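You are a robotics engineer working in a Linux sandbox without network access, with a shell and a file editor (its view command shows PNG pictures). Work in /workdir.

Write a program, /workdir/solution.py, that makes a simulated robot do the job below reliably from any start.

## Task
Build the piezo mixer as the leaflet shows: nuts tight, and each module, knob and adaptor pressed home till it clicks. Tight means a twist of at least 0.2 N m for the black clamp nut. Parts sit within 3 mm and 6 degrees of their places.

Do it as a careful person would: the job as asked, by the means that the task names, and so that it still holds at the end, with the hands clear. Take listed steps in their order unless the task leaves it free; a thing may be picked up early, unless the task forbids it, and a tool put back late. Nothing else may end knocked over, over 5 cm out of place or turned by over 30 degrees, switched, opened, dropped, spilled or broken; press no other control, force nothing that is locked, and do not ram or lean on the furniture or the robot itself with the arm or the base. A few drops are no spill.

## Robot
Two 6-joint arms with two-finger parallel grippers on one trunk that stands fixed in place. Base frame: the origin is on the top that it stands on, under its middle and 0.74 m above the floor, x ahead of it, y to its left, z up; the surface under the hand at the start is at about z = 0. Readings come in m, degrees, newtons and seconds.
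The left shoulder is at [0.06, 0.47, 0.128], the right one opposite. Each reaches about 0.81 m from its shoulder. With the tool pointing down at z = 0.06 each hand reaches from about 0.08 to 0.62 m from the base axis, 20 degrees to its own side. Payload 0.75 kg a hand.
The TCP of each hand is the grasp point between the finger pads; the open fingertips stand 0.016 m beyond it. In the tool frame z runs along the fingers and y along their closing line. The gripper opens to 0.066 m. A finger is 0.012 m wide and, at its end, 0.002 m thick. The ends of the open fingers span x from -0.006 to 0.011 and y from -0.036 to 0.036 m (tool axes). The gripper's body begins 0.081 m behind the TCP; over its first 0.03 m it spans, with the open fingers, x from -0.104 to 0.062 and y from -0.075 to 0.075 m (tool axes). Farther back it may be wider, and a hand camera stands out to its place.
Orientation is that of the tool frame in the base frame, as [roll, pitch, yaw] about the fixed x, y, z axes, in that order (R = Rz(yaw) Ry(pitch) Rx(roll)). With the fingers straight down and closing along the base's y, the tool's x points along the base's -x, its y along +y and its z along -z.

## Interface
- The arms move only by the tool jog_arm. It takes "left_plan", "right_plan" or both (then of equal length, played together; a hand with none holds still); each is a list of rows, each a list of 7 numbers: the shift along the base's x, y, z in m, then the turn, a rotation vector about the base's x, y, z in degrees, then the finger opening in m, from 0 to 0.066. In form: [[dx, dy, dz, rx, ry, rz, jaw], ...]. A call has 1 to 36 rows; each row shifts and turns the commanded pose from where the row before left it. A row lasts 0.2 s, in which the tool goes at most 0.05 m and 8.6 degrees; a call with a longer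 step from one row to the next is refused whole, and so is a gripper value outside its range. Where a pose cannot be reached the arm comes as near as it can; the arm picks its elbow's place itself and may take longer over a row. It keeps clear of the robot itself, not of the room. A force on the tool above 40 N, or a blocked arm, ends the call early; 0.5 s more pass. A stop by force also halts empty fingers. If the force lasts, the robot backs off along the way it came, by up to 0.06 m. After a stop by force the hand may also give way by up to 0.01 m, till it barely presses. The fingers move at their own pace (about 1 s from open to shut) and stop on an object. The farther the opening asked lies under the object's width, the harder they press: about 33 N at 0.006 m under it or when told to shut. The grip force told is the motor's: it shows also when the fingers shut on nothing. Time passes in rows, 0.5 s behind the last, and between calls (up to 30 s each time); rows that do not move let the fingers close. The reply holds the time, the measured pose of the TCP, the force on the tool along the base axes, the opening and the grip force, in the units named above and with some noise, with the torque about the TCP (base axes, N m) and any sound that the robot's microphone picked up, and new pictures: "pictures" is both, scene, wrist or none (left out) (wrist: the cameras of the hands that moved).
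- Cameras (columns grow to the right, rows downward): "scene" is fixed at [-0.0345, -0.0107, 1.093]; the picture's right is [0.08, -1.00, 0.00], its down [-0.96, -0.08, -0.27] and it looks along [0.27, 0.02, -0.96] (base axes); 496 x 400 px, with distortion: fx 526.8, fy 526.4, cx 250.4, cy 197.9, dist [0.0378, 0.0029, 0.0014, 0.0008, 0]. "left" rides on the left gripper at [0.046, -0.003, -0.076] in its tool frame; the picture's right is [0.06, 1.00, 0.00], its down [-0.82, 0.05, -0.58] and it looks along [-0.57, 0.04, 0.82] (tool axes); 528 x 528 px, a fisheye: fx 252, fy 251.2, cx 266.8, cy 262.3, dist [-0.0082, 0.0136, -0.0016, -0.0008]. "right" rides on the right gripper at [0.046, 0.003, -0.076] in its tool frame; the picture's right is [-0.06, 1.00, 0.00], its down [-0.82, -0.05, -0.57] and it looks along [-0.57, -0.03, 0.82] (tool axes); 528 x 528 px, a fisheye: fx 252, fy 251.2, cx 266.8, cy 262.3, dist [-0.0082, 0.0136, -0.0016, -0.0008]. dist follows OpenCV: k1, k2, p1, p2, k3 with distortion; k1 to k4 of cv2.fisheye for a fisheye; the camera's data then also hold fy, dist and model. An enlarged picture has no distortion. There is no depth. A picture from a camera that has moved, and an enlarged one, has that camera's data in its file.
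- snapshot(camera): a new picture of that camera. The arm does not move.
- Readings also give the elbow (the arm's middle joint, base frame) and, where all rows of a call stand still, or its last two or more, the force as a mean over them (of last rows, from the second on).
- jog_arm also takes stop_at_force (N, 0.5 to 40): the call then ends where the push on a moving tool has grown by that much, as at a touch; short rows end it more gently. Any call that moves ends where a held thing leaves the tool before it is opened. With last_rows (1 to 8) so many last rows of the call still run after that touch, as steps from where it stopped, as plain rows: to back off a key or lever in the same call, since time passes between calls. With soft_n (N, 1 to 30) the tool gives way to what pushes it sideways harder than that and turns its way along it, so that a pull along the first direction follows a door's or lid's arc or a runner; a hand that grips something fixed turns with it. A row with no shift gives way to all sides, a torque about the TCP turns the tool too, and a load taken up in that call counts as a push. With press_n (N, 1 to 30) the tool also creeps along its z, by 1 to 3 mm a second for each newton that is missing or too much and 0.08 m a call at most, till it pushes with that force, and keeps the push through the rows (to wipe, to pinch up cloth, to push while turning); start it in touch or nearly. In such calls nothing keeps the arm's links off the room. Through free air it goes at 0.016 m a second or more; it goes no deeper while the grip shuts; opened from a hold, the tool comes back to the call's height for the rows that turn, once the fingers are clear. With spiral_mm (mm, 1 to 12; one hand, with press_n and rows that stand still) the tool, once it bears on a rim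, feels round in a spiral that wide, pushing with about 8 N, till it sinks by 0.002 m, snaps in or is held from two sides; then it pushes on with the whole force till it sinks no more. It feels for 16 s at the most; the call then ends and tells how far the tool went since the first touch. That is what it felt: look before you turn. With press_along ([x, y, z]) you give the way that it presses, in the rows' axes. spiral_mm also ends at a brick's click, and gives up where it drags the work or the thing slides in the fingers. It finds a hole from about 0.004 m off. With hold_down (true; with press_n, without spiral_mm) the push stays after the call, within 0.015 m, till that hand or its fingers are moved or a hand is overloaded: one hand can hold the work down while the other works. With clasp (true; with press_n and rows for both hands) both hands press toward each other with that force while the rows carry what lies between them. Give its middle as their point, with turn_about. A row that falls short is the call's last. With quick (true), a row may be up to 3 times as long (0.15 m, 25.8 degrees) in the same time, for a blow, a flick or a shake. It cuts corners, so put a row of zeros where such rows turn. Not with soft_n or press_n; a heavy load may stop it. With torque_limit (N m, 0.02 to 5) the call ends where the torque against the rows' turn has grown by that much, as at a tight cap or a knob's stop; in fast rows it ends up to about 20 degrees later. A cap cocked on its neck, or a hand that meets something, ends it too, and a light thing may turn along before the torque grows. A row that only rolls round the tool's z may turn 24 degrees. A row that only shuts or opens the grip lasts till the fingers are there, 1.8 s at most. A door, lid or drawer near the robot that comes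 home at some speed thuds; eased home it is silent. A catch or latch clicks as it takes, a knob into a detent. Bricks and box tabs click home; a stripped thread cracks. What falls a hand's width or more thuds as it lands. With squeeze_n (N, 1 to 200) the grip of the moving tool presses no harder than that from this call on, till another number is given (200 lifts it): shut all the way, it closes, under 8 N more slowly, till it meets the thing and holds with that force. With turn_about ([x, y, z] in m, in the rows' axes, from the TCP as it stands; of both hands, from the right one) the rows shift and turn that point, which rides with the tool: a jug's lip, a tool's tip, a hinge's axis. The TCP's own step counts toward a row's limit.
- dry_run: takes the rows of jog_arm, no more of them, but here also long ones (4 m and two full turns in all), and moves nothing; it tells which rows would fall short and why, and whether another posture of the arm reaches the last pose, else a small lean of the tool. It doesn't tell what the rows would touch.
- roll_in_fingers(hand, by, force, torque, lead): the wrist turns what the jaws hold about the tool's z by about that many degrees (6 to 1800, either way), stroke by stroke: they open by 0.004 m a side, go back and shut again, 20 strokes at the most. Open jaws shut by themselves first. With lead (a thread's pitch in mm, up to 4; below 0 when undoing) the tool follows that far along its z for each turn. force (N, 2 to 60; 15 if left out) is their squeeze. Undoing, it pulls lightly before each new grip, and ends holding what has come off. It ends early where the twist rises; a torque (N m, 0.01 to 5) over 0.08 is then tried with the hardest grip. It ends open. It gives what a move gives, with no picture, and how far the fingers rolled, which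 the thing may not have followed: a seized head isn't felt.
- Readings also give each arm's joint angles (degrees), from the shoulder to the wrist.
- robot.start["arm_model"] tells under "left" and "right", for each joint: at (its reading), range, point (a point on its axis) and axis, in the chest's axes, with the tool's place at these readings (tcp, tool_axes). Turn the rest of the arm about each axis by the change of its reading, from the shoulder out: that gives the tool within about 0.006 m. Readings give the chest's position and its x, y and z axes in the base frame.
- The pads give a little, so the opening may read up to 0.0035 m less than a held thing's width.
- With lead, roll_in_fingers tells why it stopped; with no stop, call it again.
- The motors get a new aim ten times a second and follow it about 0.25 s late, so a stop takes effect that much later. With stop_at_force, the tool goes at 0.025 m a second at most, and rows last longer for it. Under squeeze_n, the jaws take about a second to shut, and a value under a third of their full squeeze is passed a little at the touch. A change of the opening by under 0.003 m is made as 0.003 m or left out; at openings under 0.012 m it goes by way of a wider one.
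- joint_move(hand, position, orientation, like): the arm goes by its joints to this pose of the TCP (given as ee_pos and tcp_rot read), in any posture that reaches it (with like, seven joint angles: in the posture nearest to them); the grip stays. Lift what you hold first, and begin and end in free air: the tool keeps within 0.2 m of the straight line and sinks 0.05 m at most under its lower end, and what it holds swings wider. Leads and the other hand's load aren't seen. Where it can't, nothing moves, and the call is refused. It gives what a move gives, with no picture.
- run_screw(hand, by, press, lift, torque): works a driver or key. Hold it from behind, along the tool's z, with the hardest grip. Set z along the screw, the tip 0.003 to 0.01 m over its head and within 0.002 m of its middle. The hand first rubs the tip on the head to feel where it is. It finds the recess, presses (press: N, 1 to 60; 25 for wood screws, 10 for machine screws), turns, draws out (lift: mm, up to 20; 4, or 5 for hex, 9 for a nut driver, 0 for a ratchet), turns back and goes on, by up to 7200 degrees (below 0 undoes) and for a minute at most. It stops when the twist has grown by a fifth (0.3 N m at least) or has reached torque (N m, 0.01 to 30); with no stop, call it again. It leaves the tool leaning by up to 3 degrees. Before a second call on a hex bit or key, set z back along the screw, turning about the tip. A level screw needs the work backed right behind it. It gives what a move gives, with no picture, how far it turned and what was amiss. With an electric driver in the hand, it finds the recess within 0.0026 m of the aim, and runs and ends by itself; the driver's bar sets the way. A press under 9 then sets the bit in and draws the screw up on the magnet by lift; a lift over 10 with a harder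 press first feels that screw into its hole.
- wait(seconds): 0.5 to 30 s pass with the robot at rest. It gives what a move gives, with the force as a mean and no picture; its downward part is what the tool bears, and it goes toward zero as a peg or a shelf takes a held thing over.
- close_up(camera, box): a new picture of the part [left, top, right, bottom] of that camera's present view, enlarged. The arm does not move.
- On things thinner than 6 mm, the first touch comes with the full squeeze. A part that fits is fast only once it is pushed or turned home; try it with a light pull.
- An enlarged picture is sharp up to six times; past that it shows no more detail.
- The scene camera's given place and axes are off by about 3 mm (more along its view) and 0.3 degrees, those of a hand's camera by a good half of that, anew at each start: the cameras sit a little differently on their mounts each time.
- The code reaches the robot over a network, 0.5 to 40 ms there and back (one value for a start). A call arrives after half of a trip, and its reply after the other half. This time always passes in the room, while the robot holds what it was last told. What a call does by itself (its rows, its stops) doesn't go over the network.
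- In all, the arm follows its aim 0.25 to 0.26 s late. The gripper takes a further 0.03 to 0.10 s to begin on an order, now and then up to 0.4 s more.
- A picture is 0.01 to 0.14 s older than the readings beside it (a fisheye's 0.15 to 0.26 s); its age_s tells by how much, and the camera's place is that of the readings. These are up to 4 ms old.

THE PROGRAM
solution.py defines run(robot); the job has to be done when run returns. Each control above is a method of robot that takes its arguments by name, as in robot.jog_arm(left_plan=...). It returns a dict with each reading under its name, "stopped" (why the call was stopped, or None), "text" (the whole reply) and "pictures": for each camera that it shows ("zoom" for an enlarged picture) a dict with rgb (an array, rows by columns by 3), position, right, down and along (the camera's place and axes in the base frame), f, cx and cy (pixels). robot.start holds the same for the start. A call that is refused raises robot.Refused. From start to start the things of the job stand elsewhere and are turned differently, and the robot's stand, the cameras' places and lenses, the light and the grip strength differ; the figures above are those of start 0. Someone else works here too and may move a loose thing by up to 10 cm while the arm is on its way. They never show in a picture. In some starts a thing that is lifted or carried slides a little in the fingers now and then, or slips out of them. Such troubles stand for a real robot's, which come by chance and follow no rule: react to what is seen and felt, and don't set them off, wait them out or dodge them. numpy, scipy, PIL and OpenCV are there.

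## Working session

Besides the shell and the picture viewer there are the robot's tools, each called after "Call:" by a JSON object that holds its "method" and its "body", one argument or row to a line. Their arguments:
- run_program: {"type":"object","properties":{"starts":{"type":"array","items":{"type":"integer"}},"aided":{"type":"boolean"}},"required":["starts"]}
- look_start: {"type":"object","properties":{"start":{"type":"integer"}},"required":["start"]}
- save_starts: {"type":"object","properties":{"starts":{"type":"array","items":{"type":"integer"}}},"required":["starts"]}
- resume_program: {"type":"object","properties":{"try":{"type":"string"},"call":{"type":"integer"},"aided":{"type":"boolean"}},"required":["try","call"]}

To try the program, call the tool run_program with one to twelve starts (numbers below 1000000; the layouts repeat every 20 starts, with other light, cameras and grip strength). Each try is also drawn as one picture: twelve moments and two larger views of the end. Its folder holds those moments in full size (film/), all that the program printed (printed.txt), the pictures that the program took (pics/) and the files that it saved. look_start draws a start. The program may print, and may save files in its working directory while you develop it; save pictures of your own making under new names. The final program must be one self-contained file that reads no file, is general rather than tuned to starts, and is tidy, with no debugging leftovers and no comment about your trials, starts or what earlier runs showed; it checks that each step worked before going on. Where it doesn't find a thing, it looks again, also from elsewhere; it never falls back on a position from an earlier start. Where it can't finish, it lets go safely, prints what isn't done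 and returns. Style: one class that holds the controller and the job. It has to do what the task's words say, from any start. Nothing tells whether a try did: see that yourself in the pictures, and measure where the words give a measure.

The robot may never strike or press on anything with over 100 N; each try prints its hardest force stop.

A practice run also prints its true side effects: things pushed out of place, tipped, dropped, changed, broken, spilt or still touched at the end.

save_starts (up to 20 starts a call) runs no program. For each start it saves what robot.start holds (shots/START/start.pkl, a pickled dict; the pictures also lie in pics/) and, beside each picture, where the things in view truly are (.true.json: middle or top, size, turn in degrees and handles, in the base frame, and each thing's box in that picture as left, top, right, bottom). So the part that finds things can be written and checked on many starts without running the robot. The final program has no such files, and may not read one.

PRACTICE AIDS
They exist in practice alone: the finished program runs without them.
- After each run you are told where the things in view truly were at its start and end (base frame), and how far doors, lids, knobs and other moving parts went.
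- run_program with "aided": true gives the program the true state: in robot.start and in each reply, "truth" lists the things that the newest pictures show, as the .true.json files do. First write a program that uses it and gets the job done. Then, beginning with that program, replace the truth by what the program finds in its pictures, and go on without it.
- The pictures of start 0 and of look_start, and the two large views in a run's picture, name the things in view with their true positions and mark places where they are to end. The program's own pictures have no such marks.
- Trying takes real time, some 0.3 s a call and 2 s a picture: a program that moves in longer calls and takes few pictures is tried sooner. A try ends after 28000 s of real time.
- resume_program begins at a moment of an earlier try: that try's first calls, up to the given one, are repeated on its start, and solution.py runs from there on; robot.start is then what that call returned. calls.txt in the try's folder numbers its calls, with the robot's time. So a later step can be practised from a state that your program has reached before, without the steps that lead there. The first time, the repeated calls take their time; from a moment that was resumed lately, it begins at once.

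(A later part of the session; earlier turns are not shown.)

```bash
kill -- -$(cat /tmp/bash_jobs.1000/a8ecf039ce3c/pid) 2>&1; cat /tmp/bash_jobs.1000/a8ecf039ce3c/stdout | tail -30; cat /tmp/bash_jobs.1000/a8ecf039ce3c/stderr | tail; cd /workdir; ls; wc -l src/*
```

```text
__pycache__
data.py
dbg.py
dev.py
harness.py
kin.py
m.py
old
pics
runs
shots
solution.py
src
start0
t_data.py
t_mod.py
t_phys.py
tmp
      0 src/__pycache__
     94 src/arm.py
    235 src/ctl.py
    402 src/geo.py
    227 src/job.py
    155 src/parts.py
    193 src/see.py
   1306 total
```

```bash
cd /workdir; cat src/geo.py
```

```text
import functools
import itertools
from types import SimpleNamespace

import cv2
import numpy as np
from scipy.optimize import least_squares
from scipy.spatial.transform import Rotation

# ---------------------------------------------------------------- poses
# Lengths are in mm and angles in degrees; a pose is a 4 x 4 matrix.

X, Y, Z = np.eye(3)


def unit(v):
    return v / np.maximum(np.linalg.norm(v, axis=-1, keepdims=True), 1e-12)


def pose(at=(0, 0, 0), turn=(0, 0, 0)):
    """The pose at a point, turned by a rotation vector or a rotation matrix."""
    result = np.eye(4)
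    turn = np.asarray(turn, float)
    result[:3, :3] = turn if turn.ndim == 2 else cv2.Rodrigues(np.radians(turn))[0]
    result[:3, 3] = at
    return result


def inverse(frame):
    return pose(-frame[:3, :3].T @ frame[:3, 3], frame[:3, :3].T)


def carry(frame, points):
    return np.asarray(points, float) @ frame[:3, :3].T + frame[:3, 3]


def shifted(frame, by):
    return pose(frame[:3, 3] + by, frame[:3, :3])


def turn_of(frame):
    return Rotation.from_matrix(frame[:3, :3]).as_rotvec(degrees=True)


def offset(start, end):
    """Shift and turn from one pose to another, in the axes of the first."""
    step = inverse(start) @ end
    return np.r_[step[:3, 3], turn_of(step)]


def angle_between(a, b):
    return np.degrees(np.arccos(np.clip(unit(a) @ unit(b), -1, 1)))


def heading(v):
    return np.degrees(np.arctan2(v[1], v[0]))


def wrapped(angle):
    return (angle + 180) % 360 - 180


# ---------------------------------------------------------------- cameras

def view_of(picture):
    """A picture with its lens and its camera's pose as the robot reads it."""
    axes = np.column_stack([picture["right"], picture["down"], picture["along"]])
    u, _, vt = np.linalg.svd(axes)
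    return SimpleNamespace(
        rgb=picture["rgb"],
        soft=cv2.GaussianBlur(picture["rgb"].astype(np.float32), (0, 0), 0.9),
        size=np.array(picture["rgb"].shape[1::-1]),
        focal=np.array([picture["f"], picture.get("fy", picture["f"])]),
        centre=np.array([picture["cx"], picture["cy"]]),
        dist=list(picture["dist"]) if picture.get("model") == "fisheye" else None,
        pose=pose(1000 * np.asarray(picture["position"]), u @ vt),
        ridges={})


def project(view, points):
    """Pixels of points given in the camera's frame."""
    flat, depth = points[:, :2], points[:, 2:]
    if view.dist:
        radius = np.maximum(np.linalg.norm(flat, axis=1, keepdims=True), 1e-9)
        theta = np.arctan2(radius, depth)
        flat = flat / radius * theta * np.polyval([*view.dist[::-1], 1], np.minimum(theta, 1.3) ** 2)
    else:
        flat = flat / np.maximum(depth, 1e-3)
    return flat * view.focal + view.centre


def rays(view, pixels):
    """Unit directions, in the camera's frame, of pixels."""
    aim = np.asarray(pixels, float).reshape(-1, 2)
    flat = (aim - view.centre) / view.focal
    if not view.dist:
        return unit(np.column_stack([flat, np.ones(len(flat))]))
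    for _ in range(4):
        theta = np.linalg.norm(flat, axis=1, keepdims=True)
        result = np.hstack([flat * np.sinc(theta / np.pi), np.cos(theta)])
        flat = flat + (aim - project(view, result)) / view.focal
    return result


def in_picture(view, pixels, margin=4):
    inside = np.all((pixels > margin) & (pixels < view.size - 1 - margin), axis=1)
    if view.dist:
        inside &= np.linalg.norm((pixels - view.centre) / view.focal, axis=1) < 1.04
    return inside


def sample(image, pixels):
    """Interpolated values of an image at an array of pixels."""
    grid = pixels.reshape(len(pixels), -1, 2).astype(np.float32)
    values = cv2.remap(image, grid, None, cv2.INTER_LINEAR, borderMode=cv2.BORDER_REPLICATE)
    return values.reshape(pixels.shape[:-1] + image.shape[2:])


# ---------------------------------------------------------------- shapes

def line_points(a, b, step):
    a, b = np.array(a, float), np.array(b, float)
    count = max(1, round(np.linalg.norm(b - a) / step))
    return np.hstack([a + np.outer((np.arange(count) + 0.5) / count, b - a), np.tile(unit(b - a), (count, 1))])


def frame_points(x0, x1, y0, y1, z, step):
    corners = [(x0, y0, z), (x1, y0, z), (x1, y1, z), (x0, y1, z)]
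    return np.vstack([line_points(corners[i - 1], corners[i], step) for i in range(4)])


def ring_points(x, y, radius, z, step):
    angles = np.linspace(0, 2 * np.pi, max(10, round(2 * np.pi * radius / step)), endpoint=False)
    c, s, zero = np.cos(angles), np.sin(angles), np.zeros(len(angles))
    return np.column_stack([x + radius * c, y + radius * s, z + zero, -s, c, zero])


def shape(step, boxes=(), rods=(), frames=(), rings=()):
    """A solid of boxes (x0, x1, y0, y1, z0, z1) and upright rods (x, y, radius, z0, z1).

    Its edges, and the frames and rings drawn on it, are sampled as points with tangents.
    """
    edges = [frame_points(*frame, step) for frame in frames] + [ring_points(*ring, step) for ring in rings]
    for x0, x1, y0, y1, z0, z1 in boxes:
        edges += [frame_points(x0, x1, y0, y1, z, step) for z in (z0, z1)]
        edges += [line_points((x, y, z0), (x, y, z1), step) for x in (x0, x1) for y in (y0, y1)]
    for x, y, radius, z0, z1 in rods:
        edges += [ring_points(x, y, radius, z, step) for z in (z0, z1)]
    return solid_of(step, np.array(boxes, float).reshape(-1, 3, 2), list(rods), np.vstack(edges))


def solid_of(step, boxes, rods, edges):
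    low, high = edges[:, :3].min(axis=0), edges[:, :3].max(axis=0)
    return SimpleNamespace(step=step, boxes=boxes, rods=rods, edges=edges,
                           low=low, high=high, middle=(low + high) / 2, radius=np.linalg.norm(high - low) / 2)


def joined(first, second, at):
    """One shape out of two, the second with its origin at a point of the first."""
    rods = [rod + np.array([at[0], at[1], 0, at[2], at[2]]) for rod in second.rods]
    return solid_of(first.step, np.vstack([first.boxes, second.boxes + at[:, None]]), first.rods + rods,
                    np.vstack([first.edges, second.edges + np.r_[at, 0, 0, 0]]))


def distance(solid, points):
    """How far each point, given in a shape's frame, lies outside it; negative inside."""
    beyond = [np.abs(points - box.mean(axis=1)) - (box[:, 1] - box[:, 0]) / 2 for box in solid.boxes]
    beyond += [np.column_stack([np.hypot(points[:, 0] - x, points[:, 1] - y) - radius,
                                np.abs(points[:, 2] - (z0 + z1) / 2) - (z1 - z0) / 2])
               for x, y, radius, z0, z1 in solid.rods]
    return np.min([np.linalg.norm(np.maximum(b, 0), axis=1) + np.minimum(b.max(axis=1), 0) for b in beyond], axis=0)


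def clearance(balls, things, least=30.0):
    """The smallest gap between balls (x, y, z, radius) and (shape, pose) pairs, if it is under the least so far."""
    for solid, frame in things:
        points = (balls[:, :3] - frame[:3, 3]) @ frame[:3, :3]
        near = np.maximum(solid.low - points, points - solid.high).max(axis=1) - balls[:, 3] < max(least, 0)
        if near.any():
            least = min(least, (distance(solid, points[near]) - balls[near, 3]).min())
    return least


def cast(solid, eye, directions, shrink=0.0):
    """For each piece of a shape and each ray from the eye: how many direction lengths away it is hit."""
    d = np.where(np.abs(directions) < 1e-9, 1e-9, directions)
    hits = []
    for box in solid.boxes:
        a, b = (box[:, 0] + shrink - eye) / d, (box[:, 1] - shrink - eye) / d
        near, far = np.minimum(a, b).max(axis=1), np.maximum(a, b).min(axis=1)
        hits.append(np.where((near < far) & (near > 0), near, np.inf))
    for x, y, radius, z0, z1 in solid.rods:
        away = eye[:2] - (x, y)
        square = (d[:, :2] ** 2).sum(axis=1)
        middle = -(d[:, :2] @ away) / square
        half = np.sqrt(np.maximum(middle ** 2 - (away @ away - (radius - shrink) ** 2) / square, 0))
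        a, b = (z0 + shrink - eye[2]) / d[:, 2], (z1 - shrink - eye[2]) / d[:, 2]
        near, far = np.maximum(middle - half, np.minimum(a, b)), np.minimum(middle + half, np.maximum(a, b))
        hits.append(np.where((near < far) & (near > 0), near, np.inf))
    return np.array(hits)


def covered(others, points, shrink=0.0):
    """Which points of the camera's frame lie behind one of the (shape, pose in that frame) pairs."""
    result = np.zeros(len(points), bool)
    for solid, frame in others:
        middle = carry(frame, solid.middle)
        nearest = np.clip(points @ middle / (points * points).sum(axis=1), 0, 1)[:, None] * points
        near = np.linalg.norm(nearest - middle, axis=1) < solid.radius + 2 * abs(shrink)
        if near.any():
            result[near] |= cast(solid, inverse(frame)[:3, 3], points[near] @ frame[:3, :3], shrink).min(axis=0) < 1
    return result


def visible_edges(view, solid, frame, others=()):
    """The edge samples that the camera sees of a shape whose pose in the camera's frame is given."""
    eye = inverse(frame)[:3, 3]
    edges = [solid.edges]
    for x, y, radius, z0, z1 in solid.rods:
        away = eye[:2] - (x, y)
        if np.linalg.norm(away) > 1.2 * radius:
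            spread = np.arccos(radius / np.linalg.norm(away))
            for angle in np.arctan2(away[1], away[0]) + np.array([-spread, spread]):
                foot = (x + radius * np.cos(angle), y + radius * np.sin(angle))
                edges.append(line_points((*foot, z0), (*foot, z1), solid.step))
    edges = np.vstack(edges)
    edges = edges[in_picture(view, project(view, carry(frame, edges[:, :3])))]
    edges = edges[cast(solid, eye, edges[:, :3] - eye, 0.03).min(axis=0) > 1]
    return edges[~covered(others, carry(frame, edges[:, :3]), -1.0)]


def free_mask(view, things, margin):
    """Which pixels of a picture show none of the (shape, pose) pairs, each grown by a margin."""
    width, height = view.size // 3
    pixels = np.dstack(np.meshgrid(np.arange(width), np.arange(height))).reshape(-1, 2) * 3 + 1
    points = 1000 * rays(view, pixels)
    back = inverse(view.pose)
    free = in_picture(view, pixels) & (points[:, 2] > 580)
    free[free] = ~covered([(s, back @ f) for s, f in things], points[free], -margin)
    return cv2.resize(free.reshape(height, width).astype(np.float32), tuple(view.size.tolist()))


def edge_pixels(view, frame, edges):
    """Pixels and image normals of edge samples."""
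    pixels = project(view, carry(frame, edges[:, :3]))
    along = unit(project(view, carry(frame, edges[:, :3] + 0.1 * edges[:, 3:])) - pixels)
    return pixels, along[:, ::-1] * (1, -1)


# ---------------------------------------------------------------- fitting shapes to pictures

def find_edges(view, pixels, normals, reach):
    """How far along each normal the picture's edge lies, and how clear it is (0 to 1)."""
    steps = np.arange(-np.ceil(reach) - 2, np.ceil(reach) + 3)
    line = pixels[:, None] + steps[:, None] * normals[:, None]
    along = 1.5 * normals[:, None, ::-1] * (1, -1)
    profile = (sample(view.soft, line) + sample(view.soft, line + along) + sample(view.soft, line - along)) / 3
    slope = np.linalg.norm(profile[:, 2:] - profile[:, :-2], axis=2) / 2
    before, here, after = slope[:, :-2], slope[:, 1:-1], slope[:, 2:]
    steps = steps[2:-2]
    clear = np.where((here >= before) & (here > after), here ** 2 / (here ** 2 + 16), 0)
    pick = np.arange(len(pixels)), np.argmax(
        clear * (here + 1) ** 0.2 * np.exp(-0.8 * (steps / reach) ** 2), axis=1)
    bend = np.minimum(before[pick] - 2 * here[pick] + after[pick], -1e-6)
    return steps[pick[1]] + np.clip((before[pick] - after[pick]) / (2 * bend), -0.5, 0.5), clear[pick]


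def fit_edges(sights, solid, start, spread, reaches=(10, 7, 5, 3.5, 2.5, 2), anchor=None):
    """Move a shape until its edges lie on those in the pictures.

    sights are (view, things in the way), all in the frame of start, the shape's pose to begin with.
    spread tells how far the result may be from the anchor, by shift and turn along that frame's axes.
    The result holds the pose, the share of the visible edges that were found, and a score.
    """
    frame, anchor = start, start if anchor is None else anchor
    axes = np.kron(np.eye(2), start[:3, :3])
    stiffness = axes.T @ np.diag(1 / np.asarray(spread, float) ** 2) @ axes
    for reach in reaches:
        rows = []
        for view, others in sights:
            back = inverse(view.pose)
            local = back @ frame
            edges = visible_edges(view, solid, local, [(s, back @ f) for s, f in others])
            if len(edges) < 6:
                continue
            pixels, normals = edge_pixels(view, local, edges)
            pull = np.column_stack([((project(view, carry(local, edges[:, :3] + 0.01 * axis)) - pixels)
                                     * normals).sum(axis=1) / 0.01 for axis in (X, Y, Z)])
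            noise = np.maximum(0.2 * np.linalg.norm(pull, axis=1), 0.5)
            rows.append(np.column_stack([pull, np.radians(np.cross(edges[:, :3], pull)), noise,
                                         *find_edges(view, pixels, normals, reach)]))
        if not rows:
            return SimpleNamespace(pose=start, share=0.0, score=0.0)
        table = np.vstack(rows)
        slope, (noise, gap, clear) = table[:, :6], table[:, 6:].T
        drawn = offset(frame, anchor)
        step = np.zeros(6)
        for scale in np.maximum(reach * np.array([0.8, 0.4, 0.25, 0.2]), 0.8):
            weight = clear / (1 + ((gap - slope @ step) / scale) ** 2) ** 2
            weight *= min(1, 40 * len(rows) / (weight.sum() + 1e-6)) / np.maximum(noise, scale / 2) ** 2
            step = np.linalg.solve(slope.T @ (weight[:, None] * slope) + stiffness,
                                   slope.T @ (weight * gap) + stiffness @ drawn)
        frame = frame @ pose(step[:3], step[3:])
    found = np.minimum(2 * clear, 1) * np.exp(-0.5 * ((gap - slope @ step) / np.maximum(0.8 * noise, 1)) ** 2)
    return SimpleNamespace(pose=frame, share=found.mean(), score=solid.step * found.sum() * found.mean() ** 2)


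def gradients(image):
    """The products xx, xy and yy of an image's slopes, summed over its colours."""
    gx, gy = (cv2.Sobel(image, cv2.CV_32F, *order, scale=1 / 8) for order in ((1, 0), (0, 1)))
    return (gx * gx).sum(axis=2), (gx * gy).sum(axis=2), (gy * gy).sum(axis=2)


def corner_map(view, mask, size):
    """How strongly edges of more than one direction meet around each pixel, counting those in the mask."""
    xx, xy, yy = gradients(view.soft)
    weight = mask / (xx + yy + 60)
    xx, xy, yy = (cv2.GaussianBlur(product * weight, (0, 0), size) for product in (xx, xy, yy))
    return (xx + yy) / 2 - np.hypot((xx - yy) / 2, xy)


def ridge_maps(view, shrink):
    """How clearly an edge runs through each pixel of the shrunken picture, for eight directions."""
    if shrink not in view.ridges:
        small = cv2.resize(view.soft, None, fx=1 / shrink, fy=1 / shrink, interpolation=cv2.INTER_AREA)
        xx, xy, yy = gradients(small)
        maps = []
        for angle in np.arange(8) * np.pi / 4:
            lead = np.maximum((xx - yy) * np.float32(np.cos(angle)) + xy * np.float32(2 * np.sin(angle)), 0)
            maps.append(cv2.GaussianBlur(lead / (xx + yy + 25), (0, 0), 0.8))
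        view.ridges[shrink] = np.array(maps)
    return view.ridges[shrink]


def slide_edges(view, solid, frame, others, reach, shrink, keep=3):
    """The best few (score, pose) found by sliding a shape's outline over the picture by up to reach pixels."""
    edges = visible_edges(view, solid, frame, others)
    if len(edges) < 6:
        return []
    edges = edges[::1 + len(edges) // 400]
    pixels, normals = edge_pixels(view, frame, edges)
    span = int(np.ceil(reach / shrink))
    maps = np.pad(ridge_maps(view, shrink), ((0, 0), (span, span + 1), (span, span + 1)))
    cells = np.round((pixels + 0.5) / shrink - 0.5).astype(int)
    bins = np.round(np.arctan2(normals[:, 1], normals[:, 0]) / (np.pi / 8)).astype(int) % 8
    score = np.zeros((2 * span + 1, 2 * span + 1), np.float32)
    for (u, v), direction in zip(cells, bins):
        score += maps[direction, v:v + 2 * span + 1, u:u + 2 * span + 1]
    rows, columns = np.nonzero(score == cv2.dilate(score, np.ones((5, 5))))
    middle = pixels.mean(axis=0)
    found = []
    for i in np.argsort(-score[rows, columns])[:keep]:
        before, after = rays(view, [middle, middle + shrink * (np.array([columns[i], rows[i]]) - span)])
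        pivot = carry(frame, edges[:, :3]).mean(axis=0)
        moved = pose(turn=unit(np.cross(before, after)) * angle_between(before, after))
        found.append((score[rows[i], columns[i]] / len(edges), shifted(frame, carry(moved, pivot) - pivot)))
    return found


def painted_pixels(view, solid, frame, pieces, others):
    """The colours of the pixels at which the camera sees certain pieces of a shape."""
    back = inverse(view.pose)
    local = back @ frame
    outline = project(view, carry(local, solid.edges[:, :3]))
    pixels = np.dstack(np.meshgrid(*np.linspace(outline.min(axis=0), outline.max(axis=0), 60).T)).reshape(-1, 2)
    directions = rays(view, pixels)
    hits = cast(solid, inverse(local)[:3, 3], directions @ local[:3, :3], 0.6)
    depth = hits.min(axis=0)
    seen = in_picture(view, pixels) & np.isfinite(depth) & np.isin(hits.argmin(axis=0), pieces)
    seen[seen] = ~covered([(s, back @ f) for s, f in others], directions[seen] * depth[seen, None], -1.5)
    return sample(view.soft, pixels)[seen]


def level(view, frame, like):
    """A pose moved along the camera's line of sight to the height of another."""
    ray = frame[:3, 3] - view.pose[:3, 3]
    return shifted(frame, ray * (like[2, 3] - frame[2, 3]) / min(ray[2], -0.3 * np.linalg.norm(ray)))


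NO_FIT = SimpleNamespace(pose=None, share=0.0, score=0.0)


# ---------------------------------------------------------------- planning

def cheapest_way(cost, toll):
    """The cheapest chain of moves from rest 0 to rest 1, if each costs a toll and cost[rest, hold] at both ends.

    Gives the total and the (rest, hold) pairs at the ends of the moves, or None.
    """
    left = np.where(np.arange(len(cost)) == 1, 0, np.inf)
    for _ in range(5):
        onward = (cost[1:] + left[1:, None]).min(axis=0)
        left = np.minimum(left, (cost + onward).min(axis=1) + toll)
    if np.isinf(left[0]):
        return None
    rest, ends = 0, []
    while rest != 1:
        hold = (cost[rest] + onward).argmin()
        ends.append((rest, hold))
        rest = 1 + (cost[1:, hold] + left[1:]).argmin()
        ends.append((rest, hold))
    return left[0], ends
```

```bash
cd /workdir; cat src/arm.py src/parts.py
```

```text
from geo import *
#--
# ---------------------------------------------------------------- arms

FRICTION = np.array([0.12, 0.75, 0.36, 0.16, 0.2, 0.14])  # how far each joint trails its command
FINEST = np.array([0.02, 0.04, 0.03, 0.04, 0.04, 0.08])   # joint steps too small to be worth asking for
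STRIDE = np.array([2, 2, 1.5, 1, 1, 1]) / 6.5              # rows of a call for each degree of a joint
OPEN, SPARE = 66.0, 14.0                                  # the jaws' widest, and their play around a part
APPROACH, LIFT = 45.0, 50.0                               # a part is neared along the fingers and lifted straight up


def read_pose(reply, side):
    turn = Rotation.from_euler("xyz", reply[side + "_tcp_rot"], degrees=True).as_matrix()
    return pose(1000 * np.array(reply[side + "_ee_pos"]), turn)


def arm_of(start, side):
    """The build and the state of one arm."""
    model = start["arm_model"][side]
    points = 1000 * np.array(model["point"])
    upper, ranges = points[3] - points[1], np.delete(np.array(model["range"]), 2, axis=0)
    lens = view_of(start["pictures"][side])
    read = read_pose(start, side)
    out = np.cross(model["axis"][1], Z)
    return SimpleNamespace(
        side=side, sign=1 if side == "left" else -1,
        shoulder=points[1] + 1000 * np.array(start["chest position"]),
        lengths=np.linalg.norm([upper, points[5] - points[3], 1000 * np.array(model["tcp"]) - points[5]], axis=1),
        crook=np.degrees(np.arctan2(upper @ out, upper[2])) - model["at"][1],
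        low=np.maximum(ranges[:, 0] + 6, [-180, -180, 20, -120, 18, -180]), high=ranges[:, 1] - 6,
        lens=lens, mount=inverse(read) @ lens.pose,
        error=np.zeros(12), fixes=[], read=read, pose=read, aim=read, sag=(np.zeros(3), np.eye(3)),
        jaw=OPEN, gap=OPEN, force=np.zeros(3), held=None, hold=None, parked=False)


def links(arm, q):
    """The frames at the shoulder, the elbow, the wrist and the TCP for joint angles q."""
    shoulder = pose(arm.shoulder, q[0] * Z)
    elbow = shoulder @ pose(turn=(q[1] + arm.crook) * Y) @ pose(arm.lengths[0] * Z, (q[2] - arm.crook) * Y)
    wrist = elbow @ pose(arm.lengths[1] * Z, q[3] * Z)
    return shoulder, elbow, wrist, wrist @ pose(turn=q[4] * Y) @ pose(arm.lengths[2] * Z, q[5] * Z)


def joints(arm, tool):
    """Joint angles for a pose of the TCP, or an array of poses; beyond its reach the arm is taken as stretched."""
    upper, fore, hand = arm.lengths
    x, y, z = np.moveaxis(tool[..., :3, 3] - hand * tool[..., :3, 2] - arm.shoulder, -1, 0)
    swing = np.arctan2(y, x)
    bend = np.arccos(np.clip((x * x + y * y + z * z - upper ** 2 - fore ** 2) / (2 * upper * fore), -1, 1))
    lean = np.arctan2(np.hypot(x, y), z) - np.arctan2(fore * np.sin(bend), upper + fore * np.cos(bend))
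    tx, ty, up = np.moveaxis(tool[..., :3, :3], (-2, -1), (0, 1))
    out, side = np.cos(swing) * tx + np.sin(swing) * ty, np.cos(swing) * ty - np.sin(swing) * tx
    down = np.cos(lean + bend) * out - np.sin(lean + bend) * up
    ahead = np.sin(lean + bend) * out + np.cos(lean + bend) * up
    wrist = np.arctan2(side[2], down[2]), np.arccos(np.clip(ahead[2], -1, 1)), np.arctan2(ahead[1], -ahead[0])
    return np.degrees(np.stack([swing, lean, bend, *wrist], axis=-1)) + arm.crook * np.array([0, -1, 1, 0, 0, 0])


def true_pose(arm, read, error):
    return links(arm, joints(arm, read) + error[:6])[3]


def true_camera(arm, read, camera, error):
    """Where a hand's camera truly is, given the joints' offsets and the error of its mount."""
    return true_pose(arm, read, error) @ pose(error[6:9], error[9:]) @ inverse(read) @ camera


def slack(arm, tool):
    """How far, in degrees, the joints stay inside their working range at a pose; negative if out of it."""
    q = joints(arm, tool)
    return np.minimum(q - arm.low, arm.high - q).min(axis=-1)


def tilt_of(tool):
    """How far the fingers are from pointing straight down."""
    return np.degrees(np.arccos(np.clip(-tool[..., 2, 2], -1, 1)))


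def strain(arm, tools):
    """How awkward it is to work at each of some poses, coming and going included; infinite if out of reach."""
    least = np.min([slack(arm, t) for t in (tools, tools @ pose(-APPROACH * Z), pose(LIFT * Z) @ tools)], axis=0)
    cost = (np.maximum(15 - least, 0) / 5) ** 2 + (tilt_of(tools) / 40) ** 2 + (joints(arm, tools)[..., 5] / 150) ** 2
    return np.where((least > 1) & (tilt_of(tools) < 56) & (np.abs(tools[..., 2, 1]) < 0.7), cost, np.inf)


def hand_pose(at, yaw=0.0, lean=0.0):
    """Fingers down at a point. At yaw 0 they close along y; lean turns them about their closing line."""
    return pose(at, yaw * Z) @ pose(turn=(180 + lean) * Y)


def between(start, end, count):
    turn = turn_of(inverse(start) @ end)
    return [pose(start[:3, 3] + t * (end[:3, 3] - start[:3, 3]), (start @ pose(turn=t * turn))[:3, :3])
            for t in np.arange(1, count + 1) / count]
from arm import *
#--
# ---------------------------------------------------------------- the kit
# x points away from the robot. The console's, the rack's and the bar's origins lie on their tops,
# a module's under its plate, a knob's and a nut's at the bottom, an adaptor's at the foot of its body.

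COLOURS = ("red", "yellow", "green", "blue", "white")
SLOTS = (72, 36, 0, -36, -72)
JACKS = [(-54, y) for y in SLOTS[:4]]
STUDS = [(56, 106), (56, -106)]
RACK_HOLES = (66, 22, -22, -66)


def console_shape(step):
    return shape(
        step, boxes=[(-75, 75, -122, 122, -35, 0)],
        rods=[(*jack, 7.5, 0, 2) for jack in JACKS]
        + [(*stud, *rod) for stud in STUDS for rod in ((7, 0, 3.3), (3, 3.3, 31))],
        frames=[frame for y in SLOTS for frame in ((-12.6, 52.6, y - 12.6, y + 12.6, 0),
                                                   (-34, -27, y - 13, y + 13, 0.3))],
        rings=[(*jack, 4.7, 2) for jack in JACKS] + [(*stud, 2, 32.5) for stud in STUDS])


def module_shape(step):
    return shape(step, boxes=[(-32, 32, -12, 12, -24.4, 0), (-42, 43, -17, 17, 0, 2.5), (-1.8, 21.8, -6, 6, 2.5, 18)],
                 rods=[(-25, 0, 5, 2.5, 4.3), (-25, 0, 3, 4.3, 13.9)], rings=[(-25, 0, 2, 14.9)])


def knob_shape(step):
    return shape(step, rods=[(0, 0, 9.5, 0, 16.6), (0, 0, 8.3, 17.8, 17.85)], rings=[(0, 0, 9.5, 10.4), (0, 0, 3.1, 0)])


def nut_shape(step):
    return shape(step, rods=[(0, 0, 12.65, 3.5, 14), (0, 0, 7, 0, 3.5)], rings=[(0, 0, 3.5, 14)])


def bar_shape(step):
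    return shape(step, boxes=[(-7, 7, -118, 118, -12, 0)], rings=[(0, y, 4, 0) for _, y in STUDS])


def adaptor_shape(step):
    return shape(step, rods=[(0, 0, 3.17, -25, 0), (0, 0, 6.9, 0, 25.7), (0, 0, 4.1, 25.7, 34)], rings=[(0, 0, 1.7, 34)])


def rack_shape(step):
    return shape(step, boxes=[(-12, 12, -82, 82, -28, 0)])


def finger_shape(gap):
    """Both fingers in the tool's frame, as stairs of boxes."""
    boxes = []
    for low, high in ((8, 16), (-2, 8), (-14, -2), (-30, -14), (-48, -30), (-75, -48)):
        back = 16 - (low + high) / 2
        wide, thick = 5.5 + 0.3 * back, min(2 + 0.33 * back, 21)
        boxes += [(2 - wide, 2 + wide, *sorted((side * gap / 2, side * (gap / 2 + thick))), low, high)
                  for side in (-1, 1)]
    return shape(12, boxes=boxes)


@functools.lru_cache
def hand_balls(gap):
    """The hand's surface as balls in the tool's frame; they swell with the distance from the fingertips."""
    corners = lambda x0, x1, y0, y1, z: [(x, y, z) for x in (x0, x1) for y in (y0, y1)]
    slices = []
    for back in (0, 3, 6, 9, 13, 17, 22, 28, 35, 43, 52, 62, 74, 88):
        wide, thick = 5.3 + 0.3 * back, min(2 + 0.33 * back, 21)
        slices += [(2.5 - wide, 2.5 + wide, side * gap / 2, side * (gap / 2 + thick), 16 - back) for side in (-1, 1)]
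    for *sides, z0, z1 in ((-32, 32, -75, 75, -110, -75), (32, 62, -22, 22, -115, -70),
                           (-106, -32, -25, 25, -140, -92), (-45, 45, -45, 45, -240, -110)):
        slices += [(*sides, z) for z in np.linspace(z0, z1, 2 + (z1 - z0) // 25)]
    points = np.vstack([np.vstack([corners(*s), frame_points(*s, 3.5 + (16 - s[4]) / 9)[:, :3]]) for s in slices])
    return np.column_stack([points, np.clip(0.07 * (6 - points[:, 2]), 0, 10)])


MAT_TOP, CONSOLE_TOP = 9.0, 44.5
CONSOLE, ROUGH_CONSOLE = console_shape(2), console_shape(6)
RACK = rack_shape(3)
MAT = shape(10, boxes=[(-160, 160, -340, 340, -MAT_TOP, 0)])
LEAFLET = shape(8, boxes=[(0, 3, -210, 210, 0, 297)])
WALL = shape(200, boxes=[(370, 600, -900, 900, 0, 900), (305, 600, -900, 900, 330, 440)])  # with its sill, from the mat
POLE = shape(50, rods=[(0, 0, 50, 0, 90), (0, 0, 25, 90, 800)])
ARM_BASE = shape(50, rods=[(0, 0, 100, 0, 20), (0, 0, 70, 20, 130)])


HUES = unit(np.array([(1, -0.05), (0.1, -1), (-0.9, -0.43), (-0.62, 0.78)]))  # as log(R / G) and log(B / G)
PALEST = np.array([0.2, 0.2, 0.2, 0.33])                                      # below these a part is white


def tint_of(colours):
    """How strongly some pixels show red, yellow, green and blue; glare may have bleached most of them."""
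    if len(colours) < 30:
        return np.zeros(4)
    chroma = np.log((colours[:, [0, 2]] + 8) / (colours[:, [1]] + 8))
    return np.percentile(chroma @ HUES.T - np.abs(chroma @ (HUES[:, ::-1] * (1, -1)).T), 75, axis=0)


def colour_of(tint):
    return COLOURS[np.argmax(np.r_[tint - PALEST, 0])]


def resting(solid, turn):
    """The pose of a shape that lies on the origin, turned by a rotation vector."""
    frame = pose(turn=turn)
    return shifted(frame, -carry(frame, solid.middle) * (1, 1, 0) - carry(frame, solid.edges[:, :3])[:, 2].min() * Z)


def grips(at, yaws, leans, depth, width):
    """Poses of the TCP in a part's frame, with the fingertips a depth beyond a point and the width they meet."""
    return [(hand_pose(at, yaw, sign * lean) @ pose((-2.5, 0, depth - 16)), width)
            for yaw in yaws for lean in leans for sign in ((1, -1) if lean else (1,))]


def kind_of(name, make, step, symmetry, tilts, rests, holds, seats, entry, push, painted=()):
    """All that is known of one kind of part.

    symmetry: turning it by this angle about its z changes nothing. tilts: how it may be found lying.
    rests: how it may be set down. entry: its height over the seat when it first meets the console.
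    push: the force that takes it home. painted: the pieces of its shape that show its colour.
    """
    solid = make(step)

    def lying(tilts, step):
        yaws = lambda tilt: range(0, 360 if tilt % 180 else max(symmetry, step), step)
        return [pose(turn=yaw * Z) @ resting(solid, tilt * X) for tilt in tilts for yaw in yaws(tilt)]

    return SimpleNamespace(
        name=name, shape=solid, rough=make(3 * step), round=symmetry < 20, painted=painted,
        spins=np.array([pose(turn=spin * Z) for spin in range(0, 360, symmetry)]),
        lies=lying(tilts, 20 if solid.radius < 30 else 10 if solid.radius < 80 else 4), rests=lying(rests, 30),
        holds=np.array([hold for hold, _ in holds]), widths=[width for _, width in holds],
        seats={label: pose(at) for label, at in seats.items()}, entry=entry, push=push)


MODULE = kind_of(
    "module", module_shape, 1.5, 360, (0, 78, -78), (0, 78, -78),
    grips((10, 0, 11.5), (0, 180), (0, 10, 20), 6.5, 12)
    + grips((10, 0, 11.5), (90, -90), (0, 15, 33, 39, 45, 58, 72), 5.5, 23.6),
    {colour: (20, y, 0) for colour, y in zip(COLOURS, SLOTS)}, 26.4, 25, painted=(1, 2))
BAR = kind_of(
    "locking bar", bar_shape, 2, 180, (0,), (0,),
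    [hold for y in (0, 20, -20) for hold in grips((0, y, -4), (90,), (0, 10, 20, 30), 4, 14)],
    {"only": (56, 0, 15)}, 29.5, 4)
NUT = kind_of(
    "clamp nut", nut_shape, 0.8, 15, (0, 30), (0,),
    grips((-2, 0, 10), (0,), (0, 15, 30, 45), 4.5, 25.6),
    {side: (*stud, 15) for side, stud in zip(("left", "right"), STUDS)}, 17.5, 5)
KNOB = kind_of(
    "knob", knob_shape, 0.7, 15, (0, 90, 180), (0, 90),
    grips((0, 0, 10), (0,), (0, 10, 20, 40, 45, 50, 70, 90, 135, 160), 5, 19),
    {colour: (-5, y, 4.3) for colour, y in zip(COLOURS, SLOTS)}, 10.6, 20, painted=(0, 1))
ADAPTOR = kind_of(
    "adaptor", adaptor_shape, 0.8, 15, (90,), (90,),
    grips((0, 0, 17), (0,), (0, 10, 20, 40, 45, 50, 90), 4, 13.8),
    {f"IN {n + 1}": (*jack, 2) for n, jack in enumerate(JACKS)}, 26, 20)
STEPS = (MODULE, BAR, NUT, KNOB, ADAPTOR)
```

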